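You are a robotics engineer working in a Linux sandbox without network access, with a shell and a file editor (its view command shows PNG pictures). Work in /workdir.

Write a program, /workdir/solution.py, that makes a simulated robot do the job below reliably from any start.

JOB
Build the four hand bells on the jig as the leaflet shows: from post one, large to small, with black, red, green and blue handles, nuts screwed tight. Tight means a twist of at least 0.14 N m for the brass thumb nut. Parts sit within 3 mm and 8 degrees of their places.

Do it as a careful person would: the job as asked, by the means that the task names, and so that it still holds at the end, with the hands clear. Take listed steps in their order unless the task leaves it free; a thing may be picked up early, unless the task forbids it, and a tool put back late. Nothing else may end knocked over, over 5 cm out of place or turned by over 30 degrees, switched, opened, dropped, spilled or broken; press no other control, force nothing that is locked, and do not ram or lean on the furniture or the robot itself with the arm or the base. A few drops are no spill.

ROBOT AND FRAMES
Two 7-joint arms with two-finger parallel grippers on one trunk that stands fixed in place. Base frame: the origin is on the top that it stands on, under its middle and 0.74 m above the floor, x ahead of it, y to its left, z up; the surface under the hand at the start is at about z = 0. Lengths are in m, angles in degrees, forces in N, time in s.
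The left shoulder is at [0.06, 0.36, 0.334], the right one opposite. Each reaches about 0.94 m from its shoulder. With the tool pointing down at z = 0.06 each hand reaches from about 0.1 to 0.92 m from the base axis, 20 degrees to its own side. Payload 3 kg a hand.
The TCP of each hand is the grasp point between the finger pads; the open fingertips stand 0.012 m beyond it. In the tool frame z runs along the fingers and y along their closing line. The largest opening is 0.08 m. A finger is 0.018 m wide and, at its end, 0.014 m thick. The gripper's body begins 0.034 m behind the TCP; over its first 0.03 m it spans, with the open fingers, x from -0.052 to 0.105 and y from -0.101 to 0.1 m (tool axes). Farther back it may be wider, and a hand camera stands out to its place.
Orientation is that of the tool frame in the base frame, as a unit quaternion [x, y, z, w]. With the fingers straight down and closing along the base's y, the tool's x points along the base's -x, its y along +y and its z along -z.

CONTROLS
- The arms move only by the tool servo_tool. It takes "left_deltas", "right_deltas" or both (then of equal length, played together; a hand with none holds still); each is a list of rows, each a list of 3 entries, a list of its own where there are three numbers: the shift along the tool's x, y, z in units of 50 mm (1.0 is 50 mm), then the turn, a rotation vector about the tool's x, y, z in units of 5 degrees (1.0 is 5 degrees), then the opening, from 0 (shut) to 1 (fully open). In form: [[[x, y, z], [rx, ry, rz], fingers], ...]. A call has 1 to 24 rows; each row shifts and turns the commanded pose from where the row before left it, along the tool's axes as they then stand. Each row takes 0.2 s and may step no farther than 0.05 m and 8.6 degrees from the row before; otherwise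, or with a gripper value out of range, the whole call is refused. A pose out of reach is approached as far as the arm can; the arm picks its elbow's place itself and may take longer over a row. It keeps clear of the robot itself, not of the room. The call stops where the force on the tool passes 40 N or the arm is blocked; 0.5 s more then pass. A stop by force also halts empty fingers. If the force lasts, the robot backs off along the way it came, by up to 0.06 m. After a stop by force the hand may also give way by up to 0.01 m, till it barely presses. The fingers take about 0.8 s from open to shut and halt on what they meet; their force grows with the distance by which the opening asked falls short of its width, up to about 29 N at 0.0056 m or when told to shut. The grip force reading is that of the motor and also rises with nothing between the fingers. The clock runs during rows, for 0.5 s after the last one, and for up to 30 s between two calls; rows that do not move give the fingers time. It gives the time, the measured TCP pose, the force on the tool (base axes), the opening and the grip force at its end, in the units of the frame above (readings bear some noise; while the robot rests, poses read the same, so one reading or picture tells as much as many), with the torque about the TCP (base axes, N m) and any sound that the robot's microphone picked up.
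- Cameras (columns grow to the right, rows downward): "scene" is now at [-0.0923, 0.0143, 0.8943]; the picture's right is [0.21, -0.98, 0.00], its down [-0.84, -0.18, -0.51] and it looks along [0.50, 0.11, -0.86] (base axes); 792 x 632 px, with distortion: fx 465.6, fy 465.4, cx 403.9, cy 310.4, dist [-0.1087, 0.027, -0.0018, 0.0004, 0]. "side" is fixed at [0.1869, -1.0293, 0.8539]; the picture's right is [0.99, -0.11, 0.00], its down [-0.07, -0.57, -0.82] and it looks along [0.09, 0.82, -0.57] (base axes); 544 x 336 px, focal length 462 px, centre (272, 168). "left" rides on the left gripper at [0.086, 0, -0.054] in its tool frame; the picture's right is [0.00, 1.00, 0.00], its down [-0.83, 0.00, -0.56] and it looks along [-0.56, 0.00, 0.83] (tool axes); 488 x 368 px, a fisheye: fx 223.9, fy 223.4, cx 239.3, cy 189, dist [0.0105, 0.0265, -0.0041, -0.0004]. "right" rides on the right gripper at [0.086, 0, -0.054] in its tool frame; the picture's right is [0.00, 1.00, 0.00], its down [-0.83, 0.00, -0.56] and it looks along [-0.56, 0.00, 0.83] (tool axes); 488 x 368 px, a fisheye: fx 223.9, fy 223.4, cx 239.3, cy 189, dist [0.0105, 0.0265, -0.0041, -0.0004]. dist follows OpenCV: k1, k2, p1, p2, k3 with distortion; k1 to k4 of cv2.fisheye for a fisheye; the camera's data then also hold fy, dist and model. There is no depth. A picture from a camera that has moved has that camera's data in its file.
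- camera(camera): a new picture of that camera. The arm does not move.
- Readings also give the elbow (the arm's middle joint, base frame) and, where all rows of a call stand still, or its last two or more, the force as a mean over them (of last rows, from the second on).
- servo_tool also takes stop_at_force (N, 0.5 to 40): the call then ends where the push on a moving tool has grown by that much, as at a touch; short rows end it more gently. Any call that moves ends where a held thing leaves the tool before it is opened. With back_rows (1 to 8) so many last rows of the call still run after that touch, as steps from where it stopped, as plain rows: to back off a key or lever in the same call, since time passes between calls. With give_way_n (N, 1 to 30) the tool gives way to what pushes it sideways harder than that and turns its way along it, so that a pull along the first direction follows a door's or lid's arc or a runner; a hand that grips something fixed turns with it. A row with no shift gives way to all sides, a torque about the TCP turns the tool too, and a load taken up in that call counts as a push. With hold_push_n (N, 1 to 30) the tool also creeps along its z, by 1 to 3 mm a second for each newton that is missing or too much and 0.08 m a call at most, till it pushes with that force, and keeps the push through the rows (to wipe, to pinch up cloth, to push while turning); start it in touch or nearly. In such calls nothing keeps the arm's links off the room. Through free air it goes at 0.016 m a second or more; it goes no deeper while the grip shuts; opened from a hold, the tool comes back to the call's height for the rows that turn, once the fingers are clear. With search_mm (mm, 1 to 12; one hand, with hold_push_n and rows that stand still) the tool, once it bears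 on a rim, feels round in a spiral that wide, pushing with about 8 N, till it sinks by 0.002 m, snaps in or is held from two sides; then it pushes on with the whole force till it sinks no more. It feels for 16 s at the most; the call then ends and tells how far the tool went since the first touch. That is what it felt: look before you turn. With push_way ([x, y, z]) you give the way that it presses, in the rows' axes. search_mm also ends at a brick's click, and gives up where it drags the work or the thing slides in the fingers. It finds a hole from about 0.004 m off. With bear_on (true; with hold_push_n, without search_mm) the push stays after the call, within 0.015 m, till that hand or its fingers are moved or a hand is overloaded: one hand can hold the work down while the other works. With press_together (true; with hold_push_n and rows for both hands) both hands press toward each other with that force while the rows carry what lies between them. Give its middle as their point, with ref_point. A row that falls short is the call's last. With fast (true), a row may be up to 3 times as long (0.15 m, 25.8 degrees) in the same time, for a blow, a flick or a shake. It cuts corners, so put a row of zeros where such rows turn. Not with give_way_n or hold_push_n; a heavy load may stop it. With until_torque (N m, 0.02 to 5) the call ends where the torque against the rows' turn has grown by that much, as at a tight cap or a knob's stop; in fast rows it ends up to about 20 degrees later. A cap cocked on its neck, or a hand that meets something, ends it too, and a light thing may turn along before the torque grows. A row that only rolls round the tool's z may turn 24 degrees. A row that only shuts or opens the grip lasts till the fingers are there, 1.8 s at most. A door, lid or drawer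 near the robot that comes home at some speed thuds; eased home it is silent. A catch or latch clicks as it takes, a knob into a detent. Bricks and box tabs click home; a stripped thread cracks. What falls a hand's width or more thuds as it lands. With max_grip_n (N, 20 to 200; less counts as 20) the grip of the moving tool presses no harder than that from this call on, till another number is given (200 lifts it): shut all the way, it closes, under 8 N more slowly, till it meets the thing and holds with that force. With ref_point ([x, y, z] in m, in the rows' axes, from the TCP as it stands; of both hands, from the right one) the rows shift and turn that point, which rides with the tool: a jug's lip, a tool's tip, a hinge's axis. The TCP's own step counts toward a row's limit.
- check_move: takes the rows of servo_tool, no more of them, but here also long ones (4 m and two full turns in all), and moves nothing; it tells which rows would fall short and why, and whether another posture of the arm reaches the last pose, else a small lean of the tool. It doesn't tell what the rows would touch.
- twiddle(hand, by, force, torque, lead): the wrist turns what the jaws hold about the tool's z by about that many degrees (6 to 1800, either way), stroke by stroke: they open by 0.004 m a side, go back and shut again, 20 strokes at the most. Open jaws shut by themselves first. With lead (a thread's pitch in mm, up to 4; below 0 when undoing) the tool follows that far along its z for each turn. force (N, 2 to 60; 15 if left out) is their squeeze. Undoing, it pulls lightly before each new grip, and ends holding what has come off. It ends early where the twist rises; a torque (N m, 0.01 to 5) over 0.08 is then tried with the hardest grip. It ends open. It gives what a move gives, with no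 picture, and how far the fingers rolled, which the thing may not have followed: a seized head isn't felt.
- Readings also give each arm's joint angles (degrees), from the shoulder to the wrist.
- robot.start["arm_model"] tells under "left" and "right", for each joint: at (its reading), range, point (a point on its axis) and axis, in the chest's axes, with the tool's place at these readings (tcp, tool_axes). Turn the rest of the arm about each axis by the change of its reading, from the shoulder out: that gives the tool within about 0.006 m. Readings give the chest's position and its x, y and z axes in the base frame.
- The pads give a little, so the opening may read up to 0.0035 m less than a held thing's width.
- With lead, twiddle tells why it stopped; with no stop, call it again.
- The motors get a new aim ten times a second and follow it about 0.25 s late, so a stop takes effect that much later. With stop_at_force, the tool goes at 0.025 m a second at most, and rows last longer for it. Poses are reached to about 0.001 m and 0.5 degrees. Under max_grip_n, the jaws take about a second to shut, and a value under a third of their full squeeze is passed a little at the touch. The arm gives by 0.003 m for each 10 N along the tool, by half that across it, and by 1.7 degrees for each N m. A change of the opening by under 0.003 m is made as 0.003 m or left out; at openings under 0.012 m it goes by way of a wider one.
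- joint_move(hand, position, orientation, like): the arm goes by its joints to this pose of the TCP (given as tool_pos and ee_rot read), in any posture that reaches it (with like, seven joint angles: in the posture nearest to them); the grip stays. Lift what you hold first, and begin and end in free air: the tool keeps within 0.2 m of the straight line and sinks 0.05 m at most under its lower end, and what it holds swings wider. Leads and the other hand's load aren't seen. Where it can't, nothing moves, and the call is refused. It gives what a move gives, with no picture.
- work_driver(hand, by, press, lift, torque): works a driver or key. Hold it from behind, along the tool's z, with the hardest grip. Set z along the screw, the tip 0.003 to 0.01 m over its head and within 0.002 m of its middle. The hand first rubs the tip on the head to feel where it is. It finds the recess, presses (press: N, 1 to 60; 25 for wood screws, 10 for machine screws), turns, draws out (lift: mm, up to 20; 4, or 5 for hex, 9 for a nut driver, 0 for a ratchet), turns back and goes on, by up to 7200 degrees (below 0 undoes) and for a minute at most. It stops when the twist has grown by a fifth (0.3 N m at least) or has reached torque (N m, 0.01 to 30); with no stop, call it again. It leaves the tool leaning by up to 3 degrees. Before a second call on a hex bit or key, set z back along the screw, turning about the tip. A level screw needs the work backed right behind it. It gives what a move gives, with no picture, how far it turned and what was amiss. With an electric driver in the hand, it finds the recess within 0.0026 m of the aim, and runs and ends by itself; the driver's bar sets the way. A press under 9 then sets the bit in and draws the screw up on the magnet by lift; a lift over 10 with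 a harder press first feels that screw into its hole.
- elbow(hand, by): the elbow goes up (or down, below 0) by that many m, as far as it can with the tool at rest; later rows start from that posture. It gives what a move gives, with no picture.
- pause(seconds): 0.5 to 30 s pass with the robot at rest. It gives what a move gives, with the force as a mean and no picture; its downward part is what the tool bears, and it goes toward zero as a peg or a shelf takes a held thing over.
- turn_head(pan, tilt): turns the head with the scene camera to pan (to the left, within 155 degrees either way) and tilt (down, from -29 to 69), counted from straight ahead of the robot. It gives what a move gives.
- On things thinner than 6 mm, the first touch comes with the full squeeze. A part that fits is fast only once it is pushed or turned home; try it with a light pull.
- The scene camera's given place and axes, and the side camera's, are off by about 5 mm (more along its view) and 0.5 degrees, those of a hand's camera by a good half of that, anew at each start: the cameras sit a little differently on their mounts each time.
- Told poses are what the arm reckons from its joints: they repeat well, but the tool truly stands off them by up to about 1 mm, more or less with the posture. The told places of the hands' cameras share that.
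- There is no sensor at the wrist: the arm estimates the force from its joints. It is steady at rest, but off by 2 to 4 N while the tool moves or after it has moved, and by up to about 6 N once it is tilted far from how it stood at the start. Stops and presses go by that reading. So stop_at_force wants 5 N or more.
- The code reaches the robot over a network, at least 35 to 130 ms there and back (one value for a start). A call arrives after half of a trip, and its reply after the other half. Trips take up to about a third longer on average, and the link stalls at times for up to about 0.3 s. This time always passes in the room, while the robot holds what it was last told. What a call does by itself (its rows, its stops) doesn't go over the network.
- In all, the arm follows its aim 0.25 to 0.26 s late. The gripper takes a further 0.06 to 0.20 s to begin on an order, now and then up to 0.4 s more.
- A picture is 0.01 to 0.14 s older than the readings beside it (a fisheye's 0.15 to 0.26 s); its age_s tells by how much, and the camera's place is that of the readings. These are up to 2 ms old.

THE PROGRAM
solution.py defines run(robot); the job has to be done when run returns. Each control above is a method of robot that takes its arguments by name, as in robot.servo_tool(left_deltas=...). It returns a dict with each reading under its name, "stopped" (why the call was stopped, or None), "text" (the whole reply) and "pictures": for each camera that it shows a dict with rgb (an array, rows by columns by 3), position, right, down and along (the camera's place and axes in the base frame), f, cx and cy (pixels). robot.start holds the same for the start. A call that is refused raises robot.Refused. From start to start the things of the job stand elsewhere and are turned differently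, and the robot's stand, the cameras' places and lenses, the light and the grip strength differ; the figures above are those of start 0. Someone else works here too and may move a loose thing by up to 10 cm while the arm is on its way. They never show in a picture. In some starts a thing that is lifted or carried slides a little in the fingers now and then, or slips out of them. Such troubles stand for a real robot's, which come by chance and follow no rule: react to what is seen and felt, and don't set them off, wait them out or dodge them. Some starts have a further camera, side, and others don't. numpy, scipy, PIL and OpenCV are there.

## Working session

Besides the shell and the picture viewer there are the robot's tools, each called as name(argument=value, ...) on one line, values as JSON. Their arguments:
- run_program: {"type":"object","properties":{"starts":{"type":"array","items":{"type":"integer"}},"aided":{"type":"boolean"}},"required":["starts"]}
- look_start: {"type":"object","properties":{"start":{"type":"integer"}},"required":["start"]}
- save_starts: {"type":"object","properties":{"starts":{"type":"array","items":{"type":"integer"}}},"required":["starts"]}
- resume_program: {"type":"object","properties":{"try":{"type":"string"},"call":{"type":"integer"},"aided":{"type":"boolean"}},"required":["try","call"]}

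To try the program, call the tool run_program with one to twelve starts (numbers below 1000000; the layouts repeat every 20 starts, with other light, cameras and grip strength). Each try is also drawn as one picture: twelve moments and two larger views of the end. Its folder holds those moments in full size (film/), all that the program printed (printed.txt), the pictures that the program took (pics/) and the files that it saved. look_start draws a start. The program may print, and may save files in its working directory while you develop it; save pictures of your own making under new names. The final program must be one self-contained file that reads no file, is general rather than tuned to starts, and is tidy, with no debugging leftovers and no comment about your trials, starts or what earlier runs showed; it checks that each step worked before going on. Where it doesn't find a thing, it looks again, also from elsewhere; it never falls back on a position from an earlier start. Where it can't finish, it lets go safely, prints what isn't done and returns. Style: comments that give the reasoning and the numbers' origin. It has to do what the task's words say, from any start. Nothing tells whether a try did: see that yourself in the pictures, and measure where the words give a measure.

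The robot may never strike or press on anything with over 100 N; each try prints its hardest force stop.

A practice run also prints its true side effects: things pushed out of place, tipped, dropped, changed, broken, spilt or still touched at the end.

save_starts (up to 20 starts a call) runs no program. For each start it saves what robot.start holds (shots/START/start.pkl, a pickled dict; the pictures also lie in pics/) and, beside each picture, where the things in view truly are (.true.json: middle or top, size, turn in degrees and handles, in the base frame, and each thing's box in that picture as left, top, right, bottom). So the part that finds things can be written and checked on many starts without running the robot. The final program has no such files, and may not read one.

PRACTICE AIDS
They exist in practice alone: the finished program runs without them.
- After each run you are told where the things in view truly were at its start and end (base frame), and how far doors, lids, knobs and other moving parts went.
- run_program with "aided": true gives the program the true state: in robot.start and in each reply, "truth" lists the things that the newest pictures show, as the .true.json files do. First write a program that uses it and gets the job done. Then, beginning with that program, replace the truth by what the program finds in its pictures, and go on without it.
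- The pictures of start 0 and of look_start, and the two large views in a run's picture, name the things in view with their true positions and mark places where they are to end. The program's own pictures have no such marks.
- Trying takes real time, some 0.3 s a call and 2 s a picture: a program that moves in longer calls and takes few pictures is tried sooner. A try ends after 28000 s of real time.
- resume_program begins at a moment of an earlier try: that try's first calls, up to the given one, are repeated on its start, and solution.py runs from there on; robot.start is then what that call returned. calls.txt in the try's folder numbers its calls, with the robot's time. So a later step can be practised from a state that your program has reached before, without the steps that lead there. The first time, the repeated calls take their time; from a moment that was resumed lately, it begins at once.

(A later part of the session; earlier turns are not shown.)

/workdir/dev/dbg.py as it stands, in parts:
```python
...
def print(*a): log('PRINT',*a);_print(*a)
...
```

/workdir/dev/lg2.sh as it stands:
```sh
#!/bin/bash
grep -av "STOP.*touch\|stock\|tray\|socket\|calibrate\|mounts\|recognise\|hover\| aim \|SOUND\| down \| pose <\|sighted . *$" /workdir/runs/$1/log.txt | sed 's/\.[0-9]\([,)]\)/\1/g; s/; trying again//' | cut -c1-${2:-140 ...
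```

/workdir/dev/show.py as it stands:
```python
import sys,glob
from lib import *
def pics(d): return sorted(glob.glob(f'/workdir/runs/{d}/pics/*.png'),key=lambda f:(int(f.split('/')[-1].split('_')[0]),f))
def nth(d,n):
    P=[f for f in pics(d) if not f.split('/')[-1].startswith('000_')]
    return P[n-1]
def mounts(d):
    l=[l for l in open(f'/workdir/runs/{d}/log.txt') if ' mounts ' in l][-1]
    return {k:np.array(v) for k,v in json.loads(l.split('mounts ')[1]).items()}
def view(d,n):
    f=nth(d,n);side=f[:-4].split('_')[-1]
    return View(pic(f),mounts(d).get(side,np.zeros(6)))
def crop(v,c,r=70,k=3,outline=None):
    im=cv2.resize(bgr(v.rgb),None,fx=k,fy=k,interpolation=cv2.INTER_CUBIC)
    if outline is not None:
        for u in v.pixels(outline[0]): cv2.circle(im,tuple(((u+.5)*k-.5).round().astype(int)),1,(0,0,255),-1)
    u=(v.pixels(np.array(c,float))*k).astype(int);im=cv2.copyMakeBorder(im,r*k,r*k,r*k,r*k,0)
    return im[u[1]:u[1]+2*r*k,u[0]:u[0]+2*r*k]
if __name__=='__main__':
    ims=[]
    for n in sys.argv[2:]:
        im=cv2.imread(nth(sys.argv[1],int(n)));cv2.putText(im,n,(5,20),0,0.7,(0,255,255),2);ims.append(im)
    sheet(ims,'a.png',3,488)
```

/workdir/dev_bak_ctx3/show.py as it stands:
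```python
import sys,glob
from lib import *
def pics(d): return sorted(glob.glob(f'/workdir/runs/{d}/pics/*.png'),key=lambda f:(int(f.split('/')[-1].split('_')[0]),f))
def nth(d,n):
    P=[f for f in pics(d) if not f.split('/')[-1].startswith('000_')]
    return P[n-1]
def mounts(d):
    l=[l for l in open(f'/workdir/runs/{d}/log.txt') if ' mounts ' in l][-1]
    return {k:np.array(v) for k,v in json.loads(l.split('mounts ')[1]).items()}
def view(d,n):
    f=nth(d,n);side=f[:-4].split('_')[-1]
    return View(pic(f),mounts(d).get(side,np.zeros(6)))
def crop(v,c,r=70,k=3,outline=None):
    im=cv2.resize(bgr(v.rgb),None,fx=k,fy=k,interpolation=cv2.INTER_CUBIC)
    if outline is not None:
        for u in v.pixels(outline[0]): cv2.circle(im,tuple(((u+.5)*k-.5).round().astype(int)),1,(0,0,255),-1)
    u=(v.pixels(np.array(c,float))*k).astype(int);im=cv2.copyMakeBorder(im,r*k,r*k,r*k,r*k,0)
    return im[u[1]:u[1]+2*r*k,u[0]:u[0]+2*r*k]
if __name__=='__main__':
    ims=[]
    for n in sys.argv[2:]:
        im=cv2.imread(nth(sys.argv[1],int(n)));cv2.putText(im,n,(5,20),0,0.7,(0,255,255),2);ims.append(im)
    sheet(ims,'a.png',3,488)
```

View /workdir/dev/a.png

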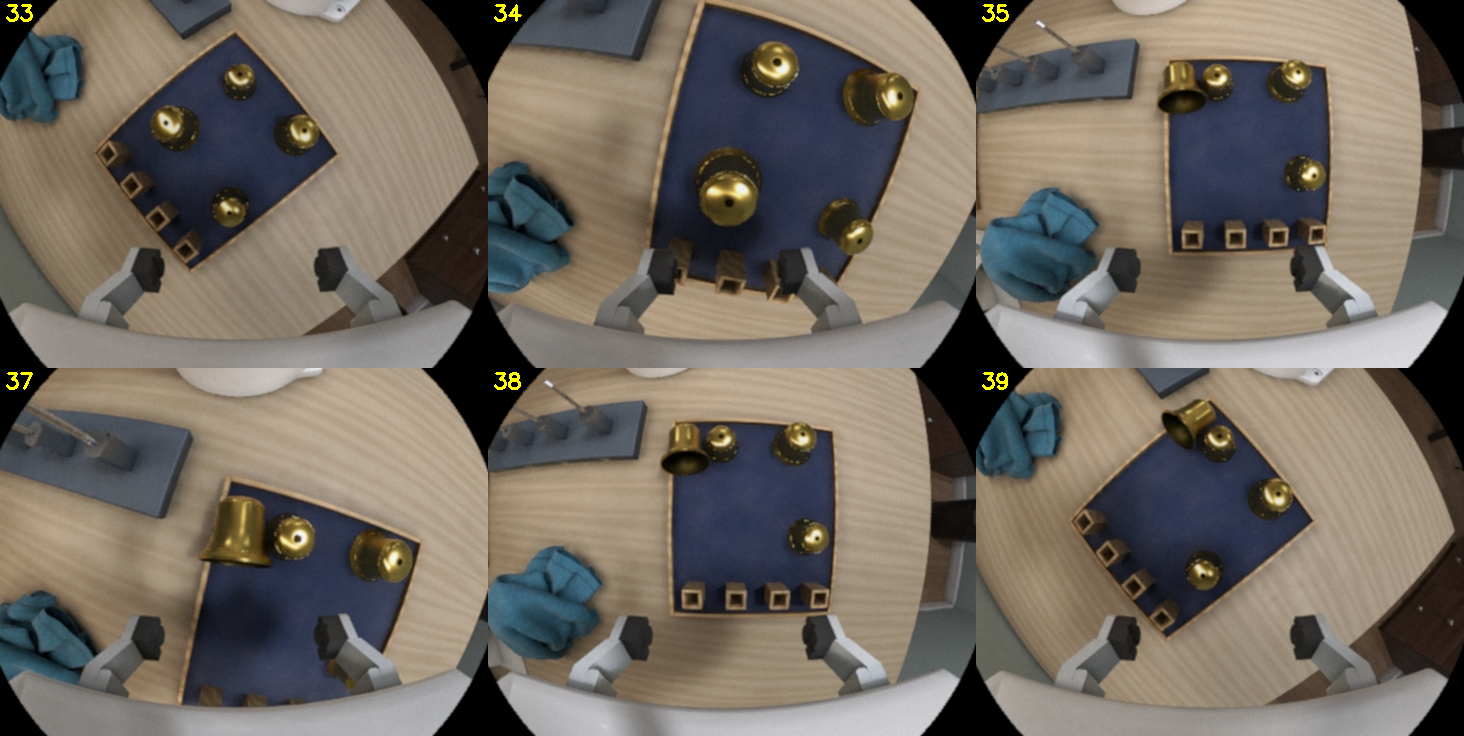

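```bash
cd /workdir/dev; ./lg2.sh 029_start7 150 | grep -av "gap\|peck 0 0 0 (.*-[5-9])\|peck 0 0 0 (.*-1[0-9])" | awk '{c=substr($1,2)+0; if (c>480) print}' | head -90
```

```text
c504 p78 sighted 0 red handle@(265,-166,6)
c504 p78 chosen red handle@(265,-166,6) <r (265,-166,46) y15 p30 o12 m105>
c521 p80 peck 0 0 0 (-0,0,-0) 0.0203
c524 p80 peck 1.4000 0 0 (-1,0,-0) 0.0203
c528 p80 peck -1.4000 0 0 (2,-0,-0) 0.0203
c531 p80 peck 0.6000 1.3000 0 (-0,-1,-0) 0.0203
c535 p80 peck -0.6000 -1.3000 0 (0,1,-0) 0.0203
c539 p80 peck -0.6000 1.3000 0 (1,-1,-0) 0.0203
c543 p80 peck 0.6000 -1.3000 0 (0,1,-0) 0.0203
c547 p80 peck 2.9000 0 0 (-3,0,-7) 0.0203
c561 p83 sighted 0 green handle@(476,-284,6)ax122/84
c570 p85 closely 2 green handle@(476,-284,6)ax122/84 green handle@(474,-284,8)ax120/88 0.5928
c570 p85 chosen green handle@(474,-284,8)ax120/88 None
c570 p85 drag green handle@(474,-284,8)ax120/88 (-10,-38,0) 0.0369 <r (452,-243,32) y0 p0 o0 m95>
c575 p85 pressed (0,0,-0) [0, -0, 2.3]
c576 p85 STOP servo_tool stopped in row 9 (right hand): the force on the tool passed its limit 
c576 p85 dragged (-7,-26,0) [0, 1, 0.4]
c586 p87 sighted 0 green handle@(480,-297,6)ax126/84
c594 p89 closely 2 green handle@(480,-297,6)ax126/84 green handle@(479,-297,8)ax126/88 0.6172
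c594 p89 chosen green handle@(479,-297,8)ax126/88 None
c594 p89 drag green handle@(479,-297,8)ax126/88 (10,17,0) 0.0137 <l (453,-265,35) y210 p30 o0 m19>
c607 p89 pressed (0,-0,0) [0, -0, 0.2]
c608 p89 PRINT the left arm fell short of [ 0.463 -0.248  0.035]
c624 p91 sighted 0 green handle@(484,-289,6)ax128/80
c632 p93 closely 2 green handle@(484,-289,6)ax128/80 green handle@(484,-290,8)ax128/88 0.6103
c632 p93 chosen green handle@(484,-290,8)ax128/88 None
c632 p93 drag green handle@(484,-290,8)ax128/88 (5,19,0) 0.0128 <l (457,-260,35) y180 p30 o0 m34>
c645 p93 pressed (0,-0,0) [-0, 0, -0.3]
c646 p93 dragged (8,18,0) [2, 0, 4.6]
c647 p93 PRINT the left arm fell short of [ 0.463 -0.241  0.056]
c662 p95 sighted 0 green handle@(489,-279,8)ax130/80
c671 p97 closely 2 green handle@(489,-279,8)ax130/80 green handle@(489,-281,8)ax128/88 0.6204
c671 p97 chosen green handle@(489,-281,8)ax128/88 None
c671 p97 drag green handle@(489,-281,8)ax128/88 (0,30,0) 0.0132 <l (463,-249,35) y210 p30 o0 m16>
c685 p97 pressed (0,-0,0) [-0, 0, -0.4]
c686 p97 PRINT the left arm fell short of [ 0.464 -0.22   0.036]
c703 p99 sighted 0 green handle@(489,-273,6)ax130/80
c712 p101 closely 2 green handle@(489,-273,6)ax130/80 green handle@(488,-273,8)ax128/88 0.6138
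c712 p101 chosen green handle@(488,-273,8)ax128/88 None
c712 p101 drag green handle@(488,-273,8)ax128/88 (0,30,0) 0.0117 <l (462,-236,35) y180 p30 o0 m7>
c725 p101 pressed (0,-0,0) [0, 0, -1.1]
c726 p101 PRINT the left arm fell short of [ 0.463 -0.206  0.036]
c742 p103 sighted 0 green handle@(478,-272,6)ax136/80
c750 p105 closely 2 green handle@(478,-272,6)ax136/80 green handle@(476,-272,8)ax136/88 0.6185
c750 p105 chosen green handle@(476,-272,8)ax136/88 None
c750 p105 drag green handle@(476,-272,8)ax136/88 (14,-14,0) 0.0111 <r (439,-242,32) y0 p0 o0 m98>
c755 p105 STOP servo_tool stopped in row 5 (right hand): the force on the tool passed its limit 
c755 p105 pressed (-0,0,-0) [-0, 0, 1.8]
c756 p105 STOP servo_tool stopped in row 3 (right hand): the force on the tool passed its limit 
c756 p105 dragged (3,-3,-0) [-0, 0, 1.7]
c766 p107 sighted 0 green handle@(485,-277,8)ax138/88
c774 p109 closely 2 green handle@(485,-277,8)ax138/88 green handle@(484,-277,8)ax138/88 0.6144
c774 p109 chosen green handle@(484,-277,8)ax138/88 None
c774 p109 drag green handle@(484,-277,8)ax138/88 (7,29,0) 0.0106 <r (445,-253,32) y0 p0 o0 m31>
c779 p109 pressed (0,-0,-0) [-0, 0, 1.0]
c780 p109 dragged (9,28,1) [2, -3, 5.6]
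c790 p111 sighted 0 green handle@(490,-265,6)ax136/80
c799 p113 closely 2 green handle@(490,-265,6)ax136/80 green handle@(489,-265,8)ax136/88 0.6201
c799 p113 chosen green handle@(489,-265,8)ax136/88 None
c799 p113 drag green handle@(489,-265,8)ax136/88 (-5,-19,0) 0.0084 None
c799 p113 sighted 1 green handle@(463,-322,8)ax120/88 green handle@(492,-248,8)ax138/88 green handle@(489,-265,8)ax136/88
c807 p115 closely 2 green handle@(463,-322,8)ax120/88 green handle@(439,-312,8)ax58/88 0.0264
c811 p116 closely 1 green handle@(492,-248,8)ax138/88 green handle@(490,-265,5)ax136/82 0.6500
c811 p116 chosen green handle@(490,-265,5)ax136/82 None
c819 p118 closely 2 green handle@(489,-265,8)ax136/88 green handle@(489,-265,8)ax136/88 0.6209
c819 p118 chosen green handle@(489,-265,8)ax136/88 None
c819 p118 drag green handle@(490,-265,5)ax136/82 (-20,-34,0) 0.0179 <r (453,-229,34) y0 p0 o0 m-15>
c824 p118 PRINT the fingertips missed the green handle
c833 p120 sighted 0 green handle@(491,-266,6)ax136/80
c841 p122 closely 2 green handle@(491,-266,6)ax136/80 green handle@(490,-265,8)ax136/88 0.6180
c841 p122 chosen green handle@(490,-265,8)ax136/88 None
c841 p122 drag green handle@(490,-265,8)ax136/88 (-10,-38,0) 0.0246 <l (462,-230,35) y210 p30 o0 m13>
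c854 p122 pressed (-0,-0,0) [1, 3, -0.3]
c855 p122 dragged (-8,-37,-2) [-0, 1, 3.8]
c856 p122 PRINT the left arm fell short of [ 0.452 -0.269  0.056]
c873 p124 sighted 0 green handle@(500,-279,8)ax142/88
c877 p125 closely 1 green handle@(500,-279,8)ax142/88 green handle@(499,-279,8)ax142/88 0.6253
c877 p125 chosen green handle@(499,-279,8)ax142/88 None
c877 p125 drag green handle@(499,-279,8)ax142/88 (-5,19,0) 0.0104 <l (467,-250,35) y180 p30 o0 m3>
c890 p125 pressed (0,-0,0) [2, 1, -0.5]
c891 p125 PRINT the left arm fell short of [ 0.462 -0.231  0.036]
c907 p127 sighted 0 green handle@(497,-267,6)ax142/84
c911 p128 closely 1 green handle@(497,-267,6)ax142/84 green handle@(497,-267,8)ax142/88 0.6050
c911 p128 chosen green handle@(497,-267,8)ax142/88 None
c911 p128 drag green handle@(497,-267,8)ax142/88 (0,20,0) 0.0095 <l (465,-244,35) y210 p30 o0 m-44>
c925 p128 pressed (-0,-0,0) [0, 0, -0.5]
c926 p128 dragged (2,20,-0) [3, -0, 4.0]
c944 p130 sighted 0 green handle@(495,-251,9)ax148/80
c949 p131 closely 1 green handle@(495,-251,9)ax148/80 green handle@(497,-254,8)ax146/88 0.6171
c949 p131 chosen green handle@(497,-254,8)ax146/88 None
```

```bash
cd /workdir/dev; ./lg2.sh 029_start13 150 | grep -av "gap\|peck 0 0 0 (.*-[5-9])\|peck 0 0 0 (.*-1[0-9])\|chosen.*<\|sighted 0" | head -70
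```

```text
c60 p11 jig (211,96,0) 237.4000
c206 p34 STOP servo_tool stopped in row 4 (left hand): the held thing left the tool; the comman
c206 p34 PRINT the left arm was stopped: stopped in row 4 (left hand): the held thing left the tool; the commanded pose is now the measured one
c234 p39 closely 3 largest cup@(352,347,6) largest cup@(350,349,6) 0.4443
c533 p82 closely 3 black handle@(331,-357,0)ax96/9 black handle@(331,-350,0) 0.4551
c586 p90 closely 3 red handle@(424,-90,-1)ax-135/4 red handle@(422,-94,0) 0.5587
c637 p98 PRINT the green handle does not show on post 3
c694 p111 sighted 6 green handle@(41,20,6)ax8/79
c706 p111 PRINT the left arm fell short of [ 0.088 -0.049  0.114]
c760 p122 sighted 6 green handle@(41,20,6)ax8/79
c772 p122 PRINT the left arm fell short of [ 0.088 -0.049  0.114]
c826 p133 sighted 6 green handle@(41,20,6)ax8/79
c838 p133 PRINT the left arm fell short of [ 0.088 -0.049  0.114]
c892 p144 sighted 6 green handle@(42,20,6)ax8/75
c904 p144 PRINT the left arm fell short of [ 0.089 -0.049  0.116]
c958 p155 sighted 6 green handle@(42,20,6)ax8/75
c970 p155 PRINT the left arm fell short of [ 0.089 -0.049  0.116]
c1024 p166 sighted 6 green handle@(41,20,6)ax8/79
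c1036 p166 PRINT the left arm fell short of [ 0.088 -0.049  0.114]
c1090 p177 sighted 6 green handle@(42,20,6)ax8/75
c1102 p177 PRINT the left arm fell short of [ 0.089 -0.05   0.116]
c1156 p188 sighted 6 green handle@(41,20,6)ax8/79
c1168 p188 PRINT the left arm fell short of [ 0.088 -0.049  0.114]
c1222 p199 sighted 6 green handle@(42,20,7)ax8/79
c1234 p199 PRINT the left arm fell short of [ 0.089 -0.05   0.116]
c1288 p210 sighted 6 green handle@(41,20,6)ax8/79
c1300 p210 PRINT the left arm fell short of [ 0.088 -0.049  0.114]
c1301 p210 cpu 179.0223
```

```bash
cd /workdir/dev; grep -a "^c6[0-3][0-9] " ../runs/029_start13/log.txt | cut -c1-170; python show.py 029_start13 96 97 98 99 110 111; cp a.png b.png;  python show.py 029_start7 82 84 85 86 108 131;  python - <<'E'
import cv2,numpy as np
cv2.imwrite('/workdir/dev/a.png',np.vstack([cv2.imread('/workdir/dev/b.png'),cv2.imread('/workdir/dev/a.png')]))
E
```

```text
c602 p92 peck 0 0 0 (-0.0,-0.0,-7.2) 0.0220
c603 p92 STOP servo_tool stopped in row 3 (right hand): touch l
c603 p92 down (-1.1,1.2,52.2)
c607 p93 recognise red handle@(233.6,129.4,85.0) red handle@(232.3,130.0,85.0) 0.5652 0.3096
c615 p95 tray 0.4825
c615 p95 stock (323.5,-221.0,0.0) 0.2000 nut@(246.2,-92.1,13.4)ax162/110 nut@(369.0,-253.9,19.5)ax62/110 green handle@(421.5,-326.5,-1.5) nut@(263.3,-179.3,19.5)ax4/110 b
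c615 p95 sighted 0 green handle@(421.5,-326.5,-1.5)
c615 p95 chosen green handle@(421.5,-326.5,-1.5) <r (421.5,-326.5,38.5) y0 p0 o12 m106>
c618 p95 hover <r (421.5,-326.5,38.5) y0 p0 o12 m106>
c619 p96 recognise green handle@(421.5,-326.5,-1.5) green handle@(425.3,-323.8,-1.5) 0.6210 1.0000
c624 p96 gap green handle@(425.3,-323.8,-1.5) 0.0205 <r (425.3,-323.8,38.5) y0 p0 o12 m106>
c625 p96 pose <r (190.9,63.9,125.5) y0 p0 o12 m118>
c629 p97 aim 2 (190.9,63.9,147.0) (-1.6,0.1,0.0) 0.6419
c632 p97 peck 0 0 0 (0.2,0.2,-7.2) 0.0205
c633 p97 STOP servo_tool stopped in row 2 (right hand): touch l
c633 p97 down (-1.2,0.8,54.8)
c634 p97 SOUND ['heard: thud, thud']
c637 p98 recognise green handle@(190.9,63.9,85.0) green handle@(189.7,64.5,85.0) 0.3286 0.0000
c637 p98 PRINT the green handle does not show on post 3; trying again
```

View /workdir/dev/a.png

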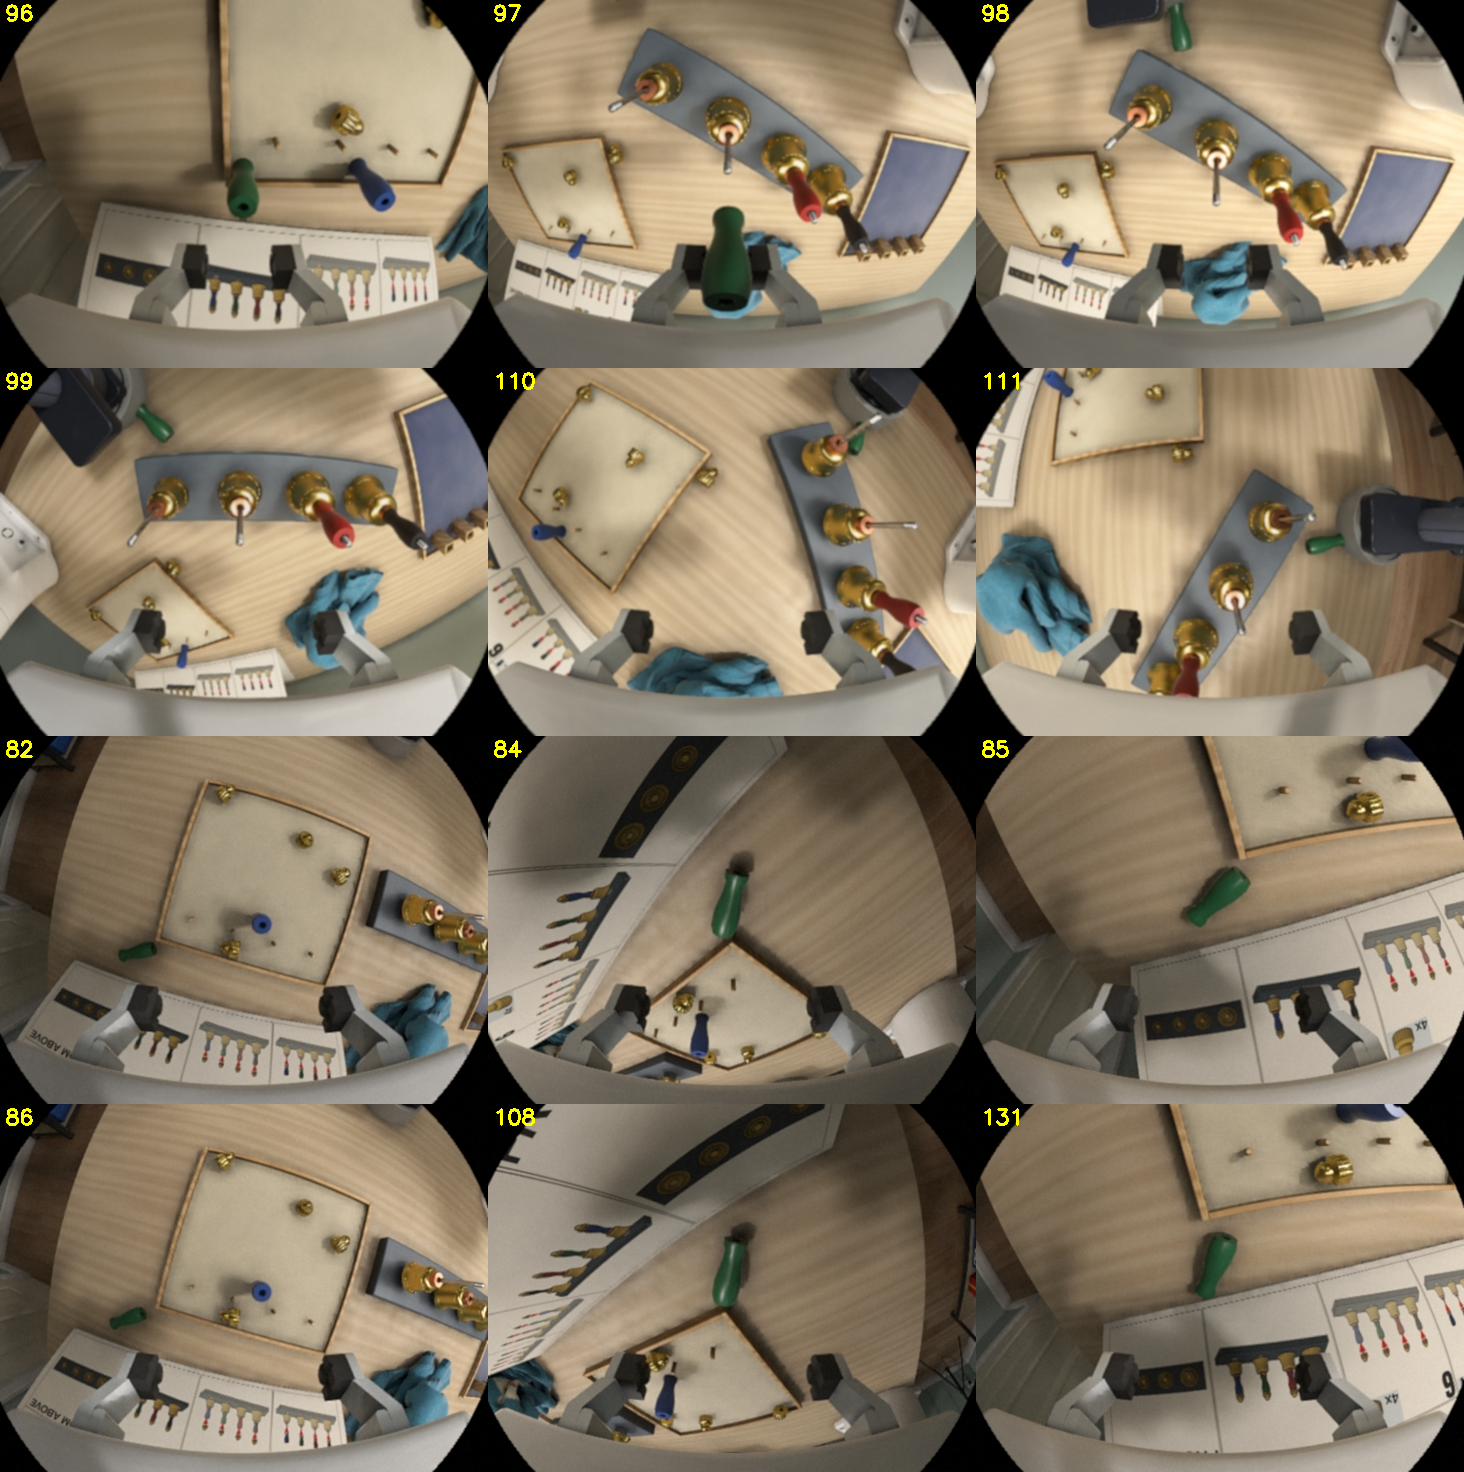

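```bash
cd /workdir/dev
cat > ../solution.py <<'E'
import numpy as np
def run(robot):
    print(robot.start['text'][:900])
    robot.camera(camera='left')
    r=robot.servo_tool(left_deltas=[[[0,0,0],[0,0,0],0]])
    print(r['text'][:900])
    robot.camera(camera='left')
E
for r in 023_start0 023_start16 023_start14 029_start14 029_start7 029_start13; do echo $r; grep -a " gap \| peck \| down " ../runs/$r/log.txt | awk '/ gap /{printf "\n%s %s %s|", $4,$5,$(NF-2)} / peck /{n++; last=$4" "$5" "$6} / down /{printf " n%d [%s] down%s", n, last, $4; n=0}' | grep -av "^rod\|n1 .*,-\?[0-9]\.[0-9])$" | cut -c1-120; echo; done
```

```text
023_start0

ferrule@(301.1,-51.1,6.0) 0.0177 p0| n1 [0 (0.2,-0.1,-7.4) 0.0177] down(1.6,2.6,30.6)
black handle@(232.3,-250.0,0.0) p45| n1 [0 (-0.0,-0.2,-7.6) 0.0213] down(-0.4,1.7,52.0)
red handle@(409.7,-62.6,6.0) p0| n1 [0 (-0.2,0.3,-8.0) 0.0203] down(-1.2,-0.3,52.4)
blue handle@(323.5,-193.7,6.0) p15| n4 [3 (0.4,-1.3,-7.4) 0.0211] down(0.7,2.1,-0.3)
nut@(358.7,-129.5,16.4)ax-91/90 0.0201 p-22|
nut@(340.3,-79.5,6.0) 0.0201 p0| n5 [4 (0.1,-1.6,-5.6) 0.0201] down(-0.5,-0.2,-0.1)
nut@(269.0,-258.7,10.4)ax3/90 0.0243 p0|
nut@(317.9,-104.7,16.4)ax-71/90 0.0201 p-22|
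nut@(260.7,-35.1,16.4)ax-131/90 0.0201 p35|

023_start16

ferrule@(333.9,-185.8,6.0) 0.0188 p0| n1 [0 (0.0,-0.3,-7.5) 0.0185] down(-1.4,0.2,30.2)
ferrule@(286.5,-270.7,6.0) 0.0185 p30| n3 [2 (-0.0,-1.4,-7.9) 0.0185] down(0.1,-0.6,33.7)
black handle@(420.8,-182.1,6.0) p0| n1 [0 (-0.5,-0.2,-7.5) 0.0221] down(-1.7,-0.1,51.6)
nut@(353.2,-143.7,16.4)ax77/90 0.0201 p35|
nut@(254.5,-209.1,16.4)ax-97/90 0.0201 p-22|
nut@(414.1,-275.7,16.4)ax-109/90 0.0244 p0|
nut@(327.1,-174.1,16.4)ax29/90 0.0198 p-22|
nut@(350.4,-160.7,6.0) 0.0201 p0| n2 [1 (0.7,1.3,-5.9) 0.0195] down(-1.0,0.1,-0.4)
nut@(222.2,-72.8,10.4)ax-77/90 0.0201 p-22|
nut@(375.9,-71.5,10.4)ax40/90 0.0201 p35|
nut@(350.2,-160.8,6.0) 0.0201 p0| n3 [2 (0.4,1.6,-5.1) 0.0201] down(-0.5,-0.6,0.4)

023_start14

largest cup@(349.6,446.7,6.0) p15|
ferrule@(303.4,-129.3,6.0) 0.0175 p0| n1 [0 (-0.3,-0.1,-7.1) 0.0175] down(-0.7,-0.3,31.9)
ferrule@(319.1,-170.8,6.0) 0.0175 p15| n2 [1 (1.4,-0.0,-7.0) 0.0175] down(1.5,0.4,-0.3)
green handle@(394.3,-199.8,6.0) p0| n1 [0 (0.5,0.4,-7.5) 0.0203] down(-0.6,-0.2,51.8)
blue handle@(443.5,-94.9,0.0) p0|
nut@(228.5,-277.9,10.4)ax23/90 0.0200 p-22|

029_start14

largest cup@(349.5,446.8,6.0) p15|
largest cup@(351.9,461.2,34.6)ax130/103 p12|
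largest cup@(281.1,658.3,28.6)ax60/103 p-12|
ferrule@(342.2,-61.4,6.0) 0.0175 p0|
black handle@(418.8,-56.9,6.0) p0| n14 [0 0 0] down(-1.5,0.7,52.2)
green handle@(393.9,-199.9,6.0) p0| n3 [-1.4000 0 0] down(2.0,0.6,51.9)
blue handle@(443.9,-95.1,0.0) p-15| n1 [0 0 0] down(-1.3,1.3,52.5)
nut@(259.5,-43.5,6.0) 0.0195 p0|

029_start7

ferrule@(365.3,-164.0,6.0) 0.0178 p0| n1 [0 0 0] down(1.2,2.3,30.4)
red handle@(264.0,-166.4,6.0) p30| n8 [2.9000 0 0] down(-1.6,3.0,-0.1)

029_start13

largest cup@(346.5,345.7,6.0) p15|
ferrule@(333.9,-280.9,6.0) 0.0185 p30| n1 [0 0 0] down(0.6,1.6,34.1)
red handle@(422.8,-93.2,0.0) p0| n1 [0 0 0] down(-1.1,1.2,52.2)
green handle@(425.3,-323.8,-1.5) p0| n1 [0 0 0] down(-1.2,0.8,54.8)
```

resume_program(try="029_start14", call=225, aided=true)

```text
start 14: the program ran to its end; ended at 346 s after 3 calls; force stops 0; side effects: none; picture: runs/030_start14/film.png
truly, at the start (base frame, m): hand bell jig middle [0.217, 0.185, 0.035], turned 87.0 degrees; clapper rod middle [0.43, 0.57, 0.078], turned -90.0 degrees; bell cup middle [0.35, 0.447, 0.031], turned 90.0 degrees; copper ferrule middle [0.343, -0.062, 0.011], turned -92.0 degrees; black bell handle middle [0.419, -0.057, 0.032], turned 100.0 degrees; clapper rod middle [0.43, 0.52, 0.078], turned -90.0 degrees; bell cup middle [0.24, 0.547, 0.029], turned -15.0 degrees; copper ferrule middle [0.348, -0.097, 0.011], turned -15.0 degrees; red bell handle middle [0.206, -0.03, 0.026], turned 96.0 degrees; clapper rod middle [0.43, 0.47, 0.078], turned -90.0 degrees; bell cup middle [0.36, 0.566, 0.027], turned 57.0 degrees; copper ferrule middle [0.304, -0.129, 0.011], turned 172.0 degrees; green bell handle middle [0.395, -0.2, 0.032], turned 90.0 degrees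; clapper rod middle [0.43, 0.42, 0.078], turned -90.0 degrees; bell cup middle [0.253, 0.453, 0.025], turned -42.0 degrees; copper ferrule middle [0.32, -0.171, 0.011], turned 15.0 degrees
truly, at the end (base frame, m): hand bell jig middle [0.217, 0.185, 0.035], turned 87.0 degrees; clapper rod middle [0.223, 0.301, 0.102], turned 177.0 degrees; bell cup middle [0.315, 0.439, 0.031], turned 42.0 degrees; copper ferrule middle [0.343, -0.062, 0.011], turned -92.0 degrees; black bell handle middle [0.419, -0.057, 0.032], turned 100.0 degrees; clapper rod middle [0.219, 0.224, 0.102], turned -3.0 degrees; bell cup middle [0.239, 0.547, 0.029], turned -15.0 degrees; copper ferrule middle [0.348, -0.097, 0.011], turned -15.0 degrees; red bell handle middle [0.206, -0.03, 0.026], turned 96.0 degrees; clapper rod middle [0.214, 0.146, 0.102], turned -3.0 degrees; bell cup middle [0.359, 0.566, 0.027], turned 57.0 degrees; copper ferrule middle [0.304, -0.129, 0.011], turned 172.0 degrees; green bell handle middle [0.395, -0.2, 0.032], turned 90.0 degrees; clapper rod middle [0.211, 0.068, 0.102], turned -3.0 degrees; bell cup middle [0.252, 0.453, 0.025], turned -42.0 degrees; copper ferrule middle [0.32, -0.171, 0.011], turned 15.0 degrees
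t: 344.6
left_tool_pos: [0.3496, 0.4469, 0.0413]
left_ee_rot: [-0.131, 0.983, -0.016, -0.13]
left_ft_force: [-0.9, 1.6, 1.2]
left_torque: [-0.31, -0.25, 0.1]
left_finger_gap: 0.052
left_grasp_force: 0.0
left_joint angles: [-18.0, 9.6, 1.1, 162.0, -1.7, 23.4, 0.0]
left_elbow: [0.1881, 0.3999, 0.6321]
right_tool_pos: [-0.1936, -0.9042, 0.2697]
right_ee_rot: [0.842, 0.539, -0.001, 0.002]
right_ft_force: [0.8, -0.2, -1.1]
right_torque: [-0.09, 0.35, -0.18]
right_finger_gap: 0.08
right_grasp_force: 0.0
right_joint angles: [-115.1, 12.3, 0.1, 112.1, 0.0, 55.4, -0.2]
right_elbow: [-0.0032, -0.4939, 0.625]
left joints allow a turn about the tool's z of: [250.0, -160.0]
chest position: [-0.0, 0.0, 0.3339]
chest axes: [[1.0, 0.0, 0.0], [0.0, 1.0, 0.0], [0.0, 0.0, 1.0]]
head pan, tilt: [10.0, 66.0]
t: 346.2
left_tool_pos: [0.3498, 0.4463, 0.0414]
left_ee_rot: [-0.129, 0.983, -0.016, -0.131]
left_ft_force: [-0.8, 1.1, -1.1]
left_mean force: [-1.12, 1.28, 1.03]
left_torque: [-0.23, -0.22, 0.1]
left_finger_gap: 0.0
left_grasp_force: 13.7
left_joint angles: [-17.9, 9.5, 1.2, 162.0, -1.8, 23.7, -0.1]
left_elbow: [0.1881, 0.3999, 0.6321]
right_tool_pos: [-0.1936, -0.9041, 0.2697]
right_ee_rot: [0.842, 0.539, -0.001, 0.002]
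right_ft_force: [0.8, -0.3, -1.1]
right_mean force: [0.81, -0.3, -1.11]
right_torque: [-0.08, 0.35, -0.17]
right_finger_gap: 0.08
right_grasp_force: 0.0
right_joint angles: [-115.1, 12.3, 0.1, 112.1, 0.0, 55.4, -0.2]
right_elbow: [-0.0032, -0.4939, 0.625]
left joints allow a turn about the tool's z of: [250.0, -160.0]
chest position: [-0.0, 0.0, 0.3339]
chest axes: [[1.0, 0.0, 0.0], [0.0, 1.0, 0.0], [0.0, 0.0, 1.0]]
head pan, tilt: [10.0, 66.0]
stopped in row 1 (left h
```

```bash
cd /workdir/dev; for r in ../runs/0{18,19,2}*; do [ -f $r/log.txt ] && grep -a -B6 "STOP.*held thing" $r/log.txt | grep -a " gap \|STOP.*held" | sed "s|^|$(basename $r) |" | cut -c1-150; done; echo; cat ../runs/0*/log.txt | grep -a " gap .*cup" | awk '{print $4,$6,$(NF-2)}' | sed 's/\(0\.0[0-9][0-9]\)[0-9]/\1/' | sort | uniq -c; ls ../runs/030_start14/pics | tail; python - <<'E'
import glob,cv2,numpy as np
fs=sorted(glob.glob('/workdir/runs/030_start14/pics/*left.png'))
print(fs)
cv2.imwrite('/workdir/dev/a.png',np.hstack([cv2.resize(cv2.imread(f),None,fx=1.5,fy=1.5) for f in fs[-2:]]))
E
```

```text
023_start14 c211 p34 gap largest cup@(349.6,446.7,6.0) 0.0403 <l (349.6,446.7,41.0) y60 p15 o12 m110>
023_start14 c212 p34 STOP servo_tool stopped in row 6 (left hand): the held thing left the tool; the comman
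023_start14 c618 p100 gap blue handle@(443.5,-94.9,0.0) 0.0203 <r (443.5,-94.9,40.0) y315 p0 o12 m115>
023_start14 c620 p100 STOP joint_move stopped (right hand): the held thing left the tool; the commanded pose
024_start1 c384 p62 gap green handle@(439.7,-248.1,0.0) 0.0211 <r (439.7,-248.1,40.0) y0 p0 o12 m117>
024_start1 c385 p62 STOP servo_tool stopped in row 4 (right hand): the held thing left the tool; the comma
024_start2 c292 p52 gap black handle@(366.3,-164.3,6.0) 0.0203 <r (366.3,-164.3,46.0) y0 p0 o12 m117>
024_start2 c293 p52 STOP servo_tool stopped in row 4 (right hand): the held thing left the tool; the comma
024_start2 c413 p69 gap ferrule@(357.0,-18.4,6.0) 0.0175 <r (357.0,-21.4,19.5) y90 p0 o8 m74>
024_start2 c414 p69 STOP servo_tool stopped in row 4 (right hand): the held thing left the tool; the comma
025_start4 c400 p66 gap red handle@(395.7,-43.9,6.0) 0.0218 <r (395.7,-43.9,46.0) y30 p0 o12 m117>
025_start4 c401 p66 STOP servo_tool stopped in row 3 (right hand): the held thing left the tool; the comma
029_start13 c205 p34 gap largest cup@(346.5,345.7,6.0) 0.0387 <l (346.5,345.7,41.0) y0 p15 o12 m100>
029_start13 c206 p34 STOP servo_tool stopped in row 4 (left hand): the held thing left the tool; the comman
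029_start14 c940 p154 gap ferrule@(342.2,-61.4,6.0) 0.0175 <r (342.2,-61.4,19.5) y45 p0 o12 m117>
029_start14 c943 p154 STOP joint_move stopped (right hand): the held thing left the tool; the commanded pose

      3 large 0.037 p30
      2 large 0.037 p45
      3 large 0.038 p-15
      1 large 0.038 p15
      1 large 0.038 p30
      1 large 0.039 p30
      1 largest 0.010 p15
      2 largest 0.038 p15
      1 largest 0.039 p-12
      1 largest 0.039 p12
      2 largest 0.039 p15
      1 largest 0.039 p30
      1 largest 0.040 p0
      4 largest 0.040 p15
      3 largest 0.040 p30
      3 small 0.034 p0
      1 small 0.035 p-15
      1 small 0.035 p0
      2 small 0.035 p30
      1 small 0.036 p0
      2 small 0.036 p15
      1 smallest 0.032 p-15
      1 smallest 0.032 p45
      1 smallest 0.033 p-15
      3 smallest 0.033 p45
      1 smallest 0.034 p30
264_left.json
264_left.png
266_left.json
266_left.png
['/workdir/runs/030_start14/pics/264_left.png', '/workdir/runs/030_start14/pics/266_left.png']
```

View /workdir/dev/a.png

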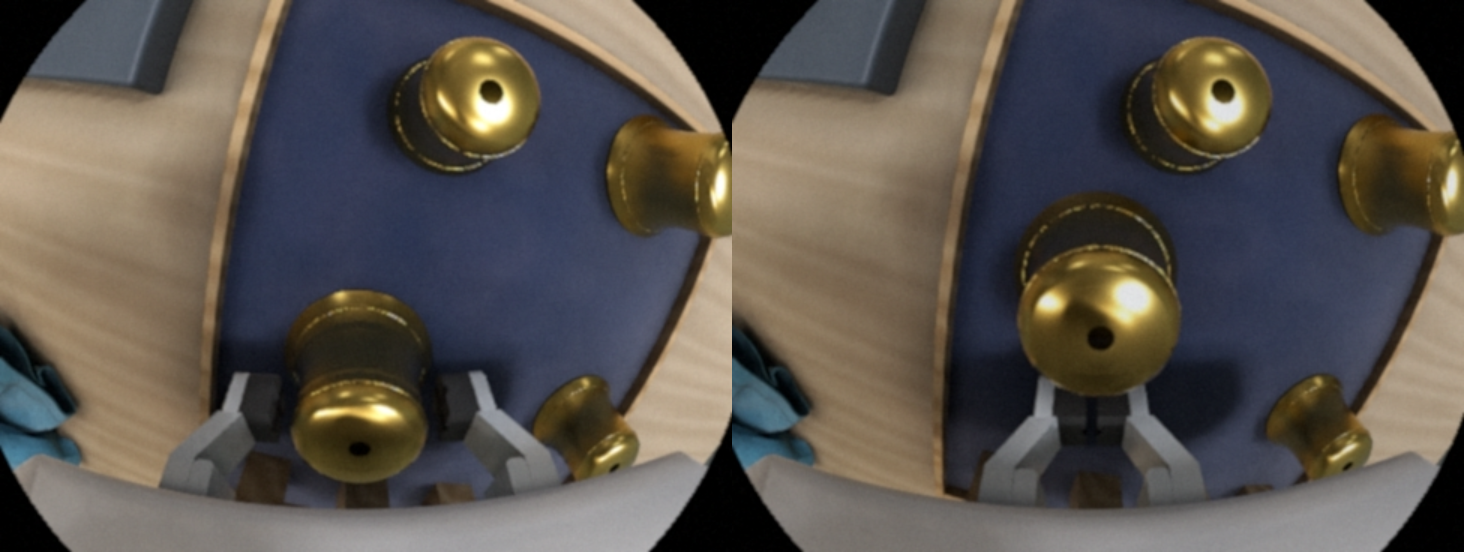

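```bash
cd /workdir/dev; tail -c 300 ../runs/030_start14/printed.txt; cat > ../solution.py <<'E'
import numpy as np
S=[0,0,0]
def run(robot):
    def f(g,**k):
        r=robot.servo_tool(left_deltas=[[S,S,g/0.08]],**k)
        print(g,k,r['left_finger_gap'],r['left_grasp_force'],r['left_ft_force'],r['stopped'],[x['centre'] for x in r.get('truth',[]) if 'cup' in x['name']][:1])
        return r['left_finger_gap']
    for g,k in ((0.043,{}),(0.039,{}),(0.036,{}),(0.033,{}),(0,{}),(0.052,{}),(0,{}),(0.052,{}),(0,{})):
        if f(g,**k)<0.03: break
E
```

```text
-115.1, 12.3, 0.1, 112.1, 0.0, 55.4, -0.2]
right_elbow: [-0.0032, -0.4939, 0.625]
left joints allow a turn about the tool's z of: [250.0, -160.0]
chest position: [-0.0, 0.0, 0.3339]
chest axes: [[1.0, 0.0, 0.0], [0.0, 1.0, 0.0], [0.0, 0.0, 1.0]]
head pan, tilt: [10.0, 66.0]
stopped in row 1 (left h
```

resume_program(try="029_start14", call=225, aided=true)

```text
start 14: the program ran to its end; ended at 356 s after 9 calls; force stops 0; side effects: hand cup0 is still touched; picture: runs/031_start14/film.png
truly, at the start (base frame, m): hand bell jig middle [0.217, 0.185, 0.035], turned 87.0 degrees; clapper rod middle [0.43, 0.57, 0.078], turned -90.0 degrees; bell cup middle [0.35, 0.447, 0.031], turned 90.0 degrees; copper ferrule middle [0.343, -0.062, 0.011], turned -92.0 degrees; black bell handle middle [0.419, -0.057, 0.032], turned 100.0 degrees; clapper rod middle [0.43, 0.52, 0.078], turned -90.0 degrees; bell cup middle [0.24, 0.547, 0.029], turned -15.0 degrees; copper ferrule middle [0.348, -0.097, 0.011], turned -15.0 degrees; red bell handle middle [0.206, -0.03, 0.026], turned 96.0 degrees; clapper rod middle [0.43, 0.47, 0.078], turned -90.0 degrees; bell cup middle [0.36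, 0.566, 0.027], turned 57.0 degrees; copper ferrule middle [0.304, -0.129, 0.011], turned 172.0 degrees; green bell handle middle [0.395, -0.2, 0.032], turned 90.0 degrees; clapper rod middle [0.43, 0.42, 0.078], turned -90.0 degrees; bell cup middle [0.253, 0.453, 0.025], turned -42.0 degrees; copper ferrule middle [0.32, -0.171, 0.011], turned 15.0 degrees
truly, at the end (base frame, m): hand bell jig middle [0.217, 0.185, 0.035], turned 87.0 degrees; clapper rod middle [0.223, 0.301, 0.102], turned 177.0 degrees; bell cup middle [0.35, 0.447, 0.031], turned 90.0 degrees; copper ferrule middle [0.343, -0.062, 0.011], turned -92.0 degrees; black bell handle middle [0.419, -0.057, 0.032], turned 100.0 degrees; clapper rod middle [0.219, 0.224, 0.102], turned -3.0 degrees; bell cup middle [0.24, 0.547, 0.029], turned -15.0 degrees; copper ferrule middle [0.348, -0.097, 0.011], turned -15.0 degrees; red bell handle middle [0.206, -0.03, 0.026], turned 96.0 degrees; clapper rod middle [0.214, 0.146, 0.102], turned -3.0 degrees; bell cup middle [0.36, 0.566, 0.027], turned 57.0 degrees; copper ferrule middle [0.304, -0.129, 0.011], turned 172.0 degrees; green bell handle middle [0.395, -0.2, 0.032], turned 90.0 degrees; clapper rod middle [0.211, 0.068, 0.102], turned -3.0 degrees; bell cup middle [0.253, 0.453, 0.025], turned -42.0 degrees; copper ferrule middle [0.32, -0.171, 0.011], turned 15.0 degrees
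0.043 {} 0.043 0.0 [-1.0, 1.7, 1.1] None [[0.35, 0.447, 0.031]]
0.039 {} 0.0408 17.3 [-1.0, 1.6, 1.3] None [[0.35, 0.447, 0.031]]
0.036 {} 0.0405 26.0 [-0.8, 1.6, 0.8] None [[0.35, 0.447, 0.031]]
0.033 {} 0.0405 43.4 [-1.0, 1.7, 1.2] None [[0.35, 0.447, 0.031]]
0 {} 0.0405 42.8 [-0.9, 1.7, 1.3] None [[0.35, 0.447, 0.031]]
0.052 {} 0.0525 0.0 [-1.1, 1.3, 1.2] None [[0.35, 0.447, 0.031]]
0 {} 0.0405 44.0 [-0.9, 1.3, 1.2] None [[0.35, 0.447, 0.031]]
0.052 {} 0.0525 0.0 [-1.2, 1.5, 1.2] None [[0.35, 0.447, 0.031]]
0 {} 0.0405 44.2 [-1.1, 1.4, 1.3] None [[0.35, 0.447, 0.031]]
```

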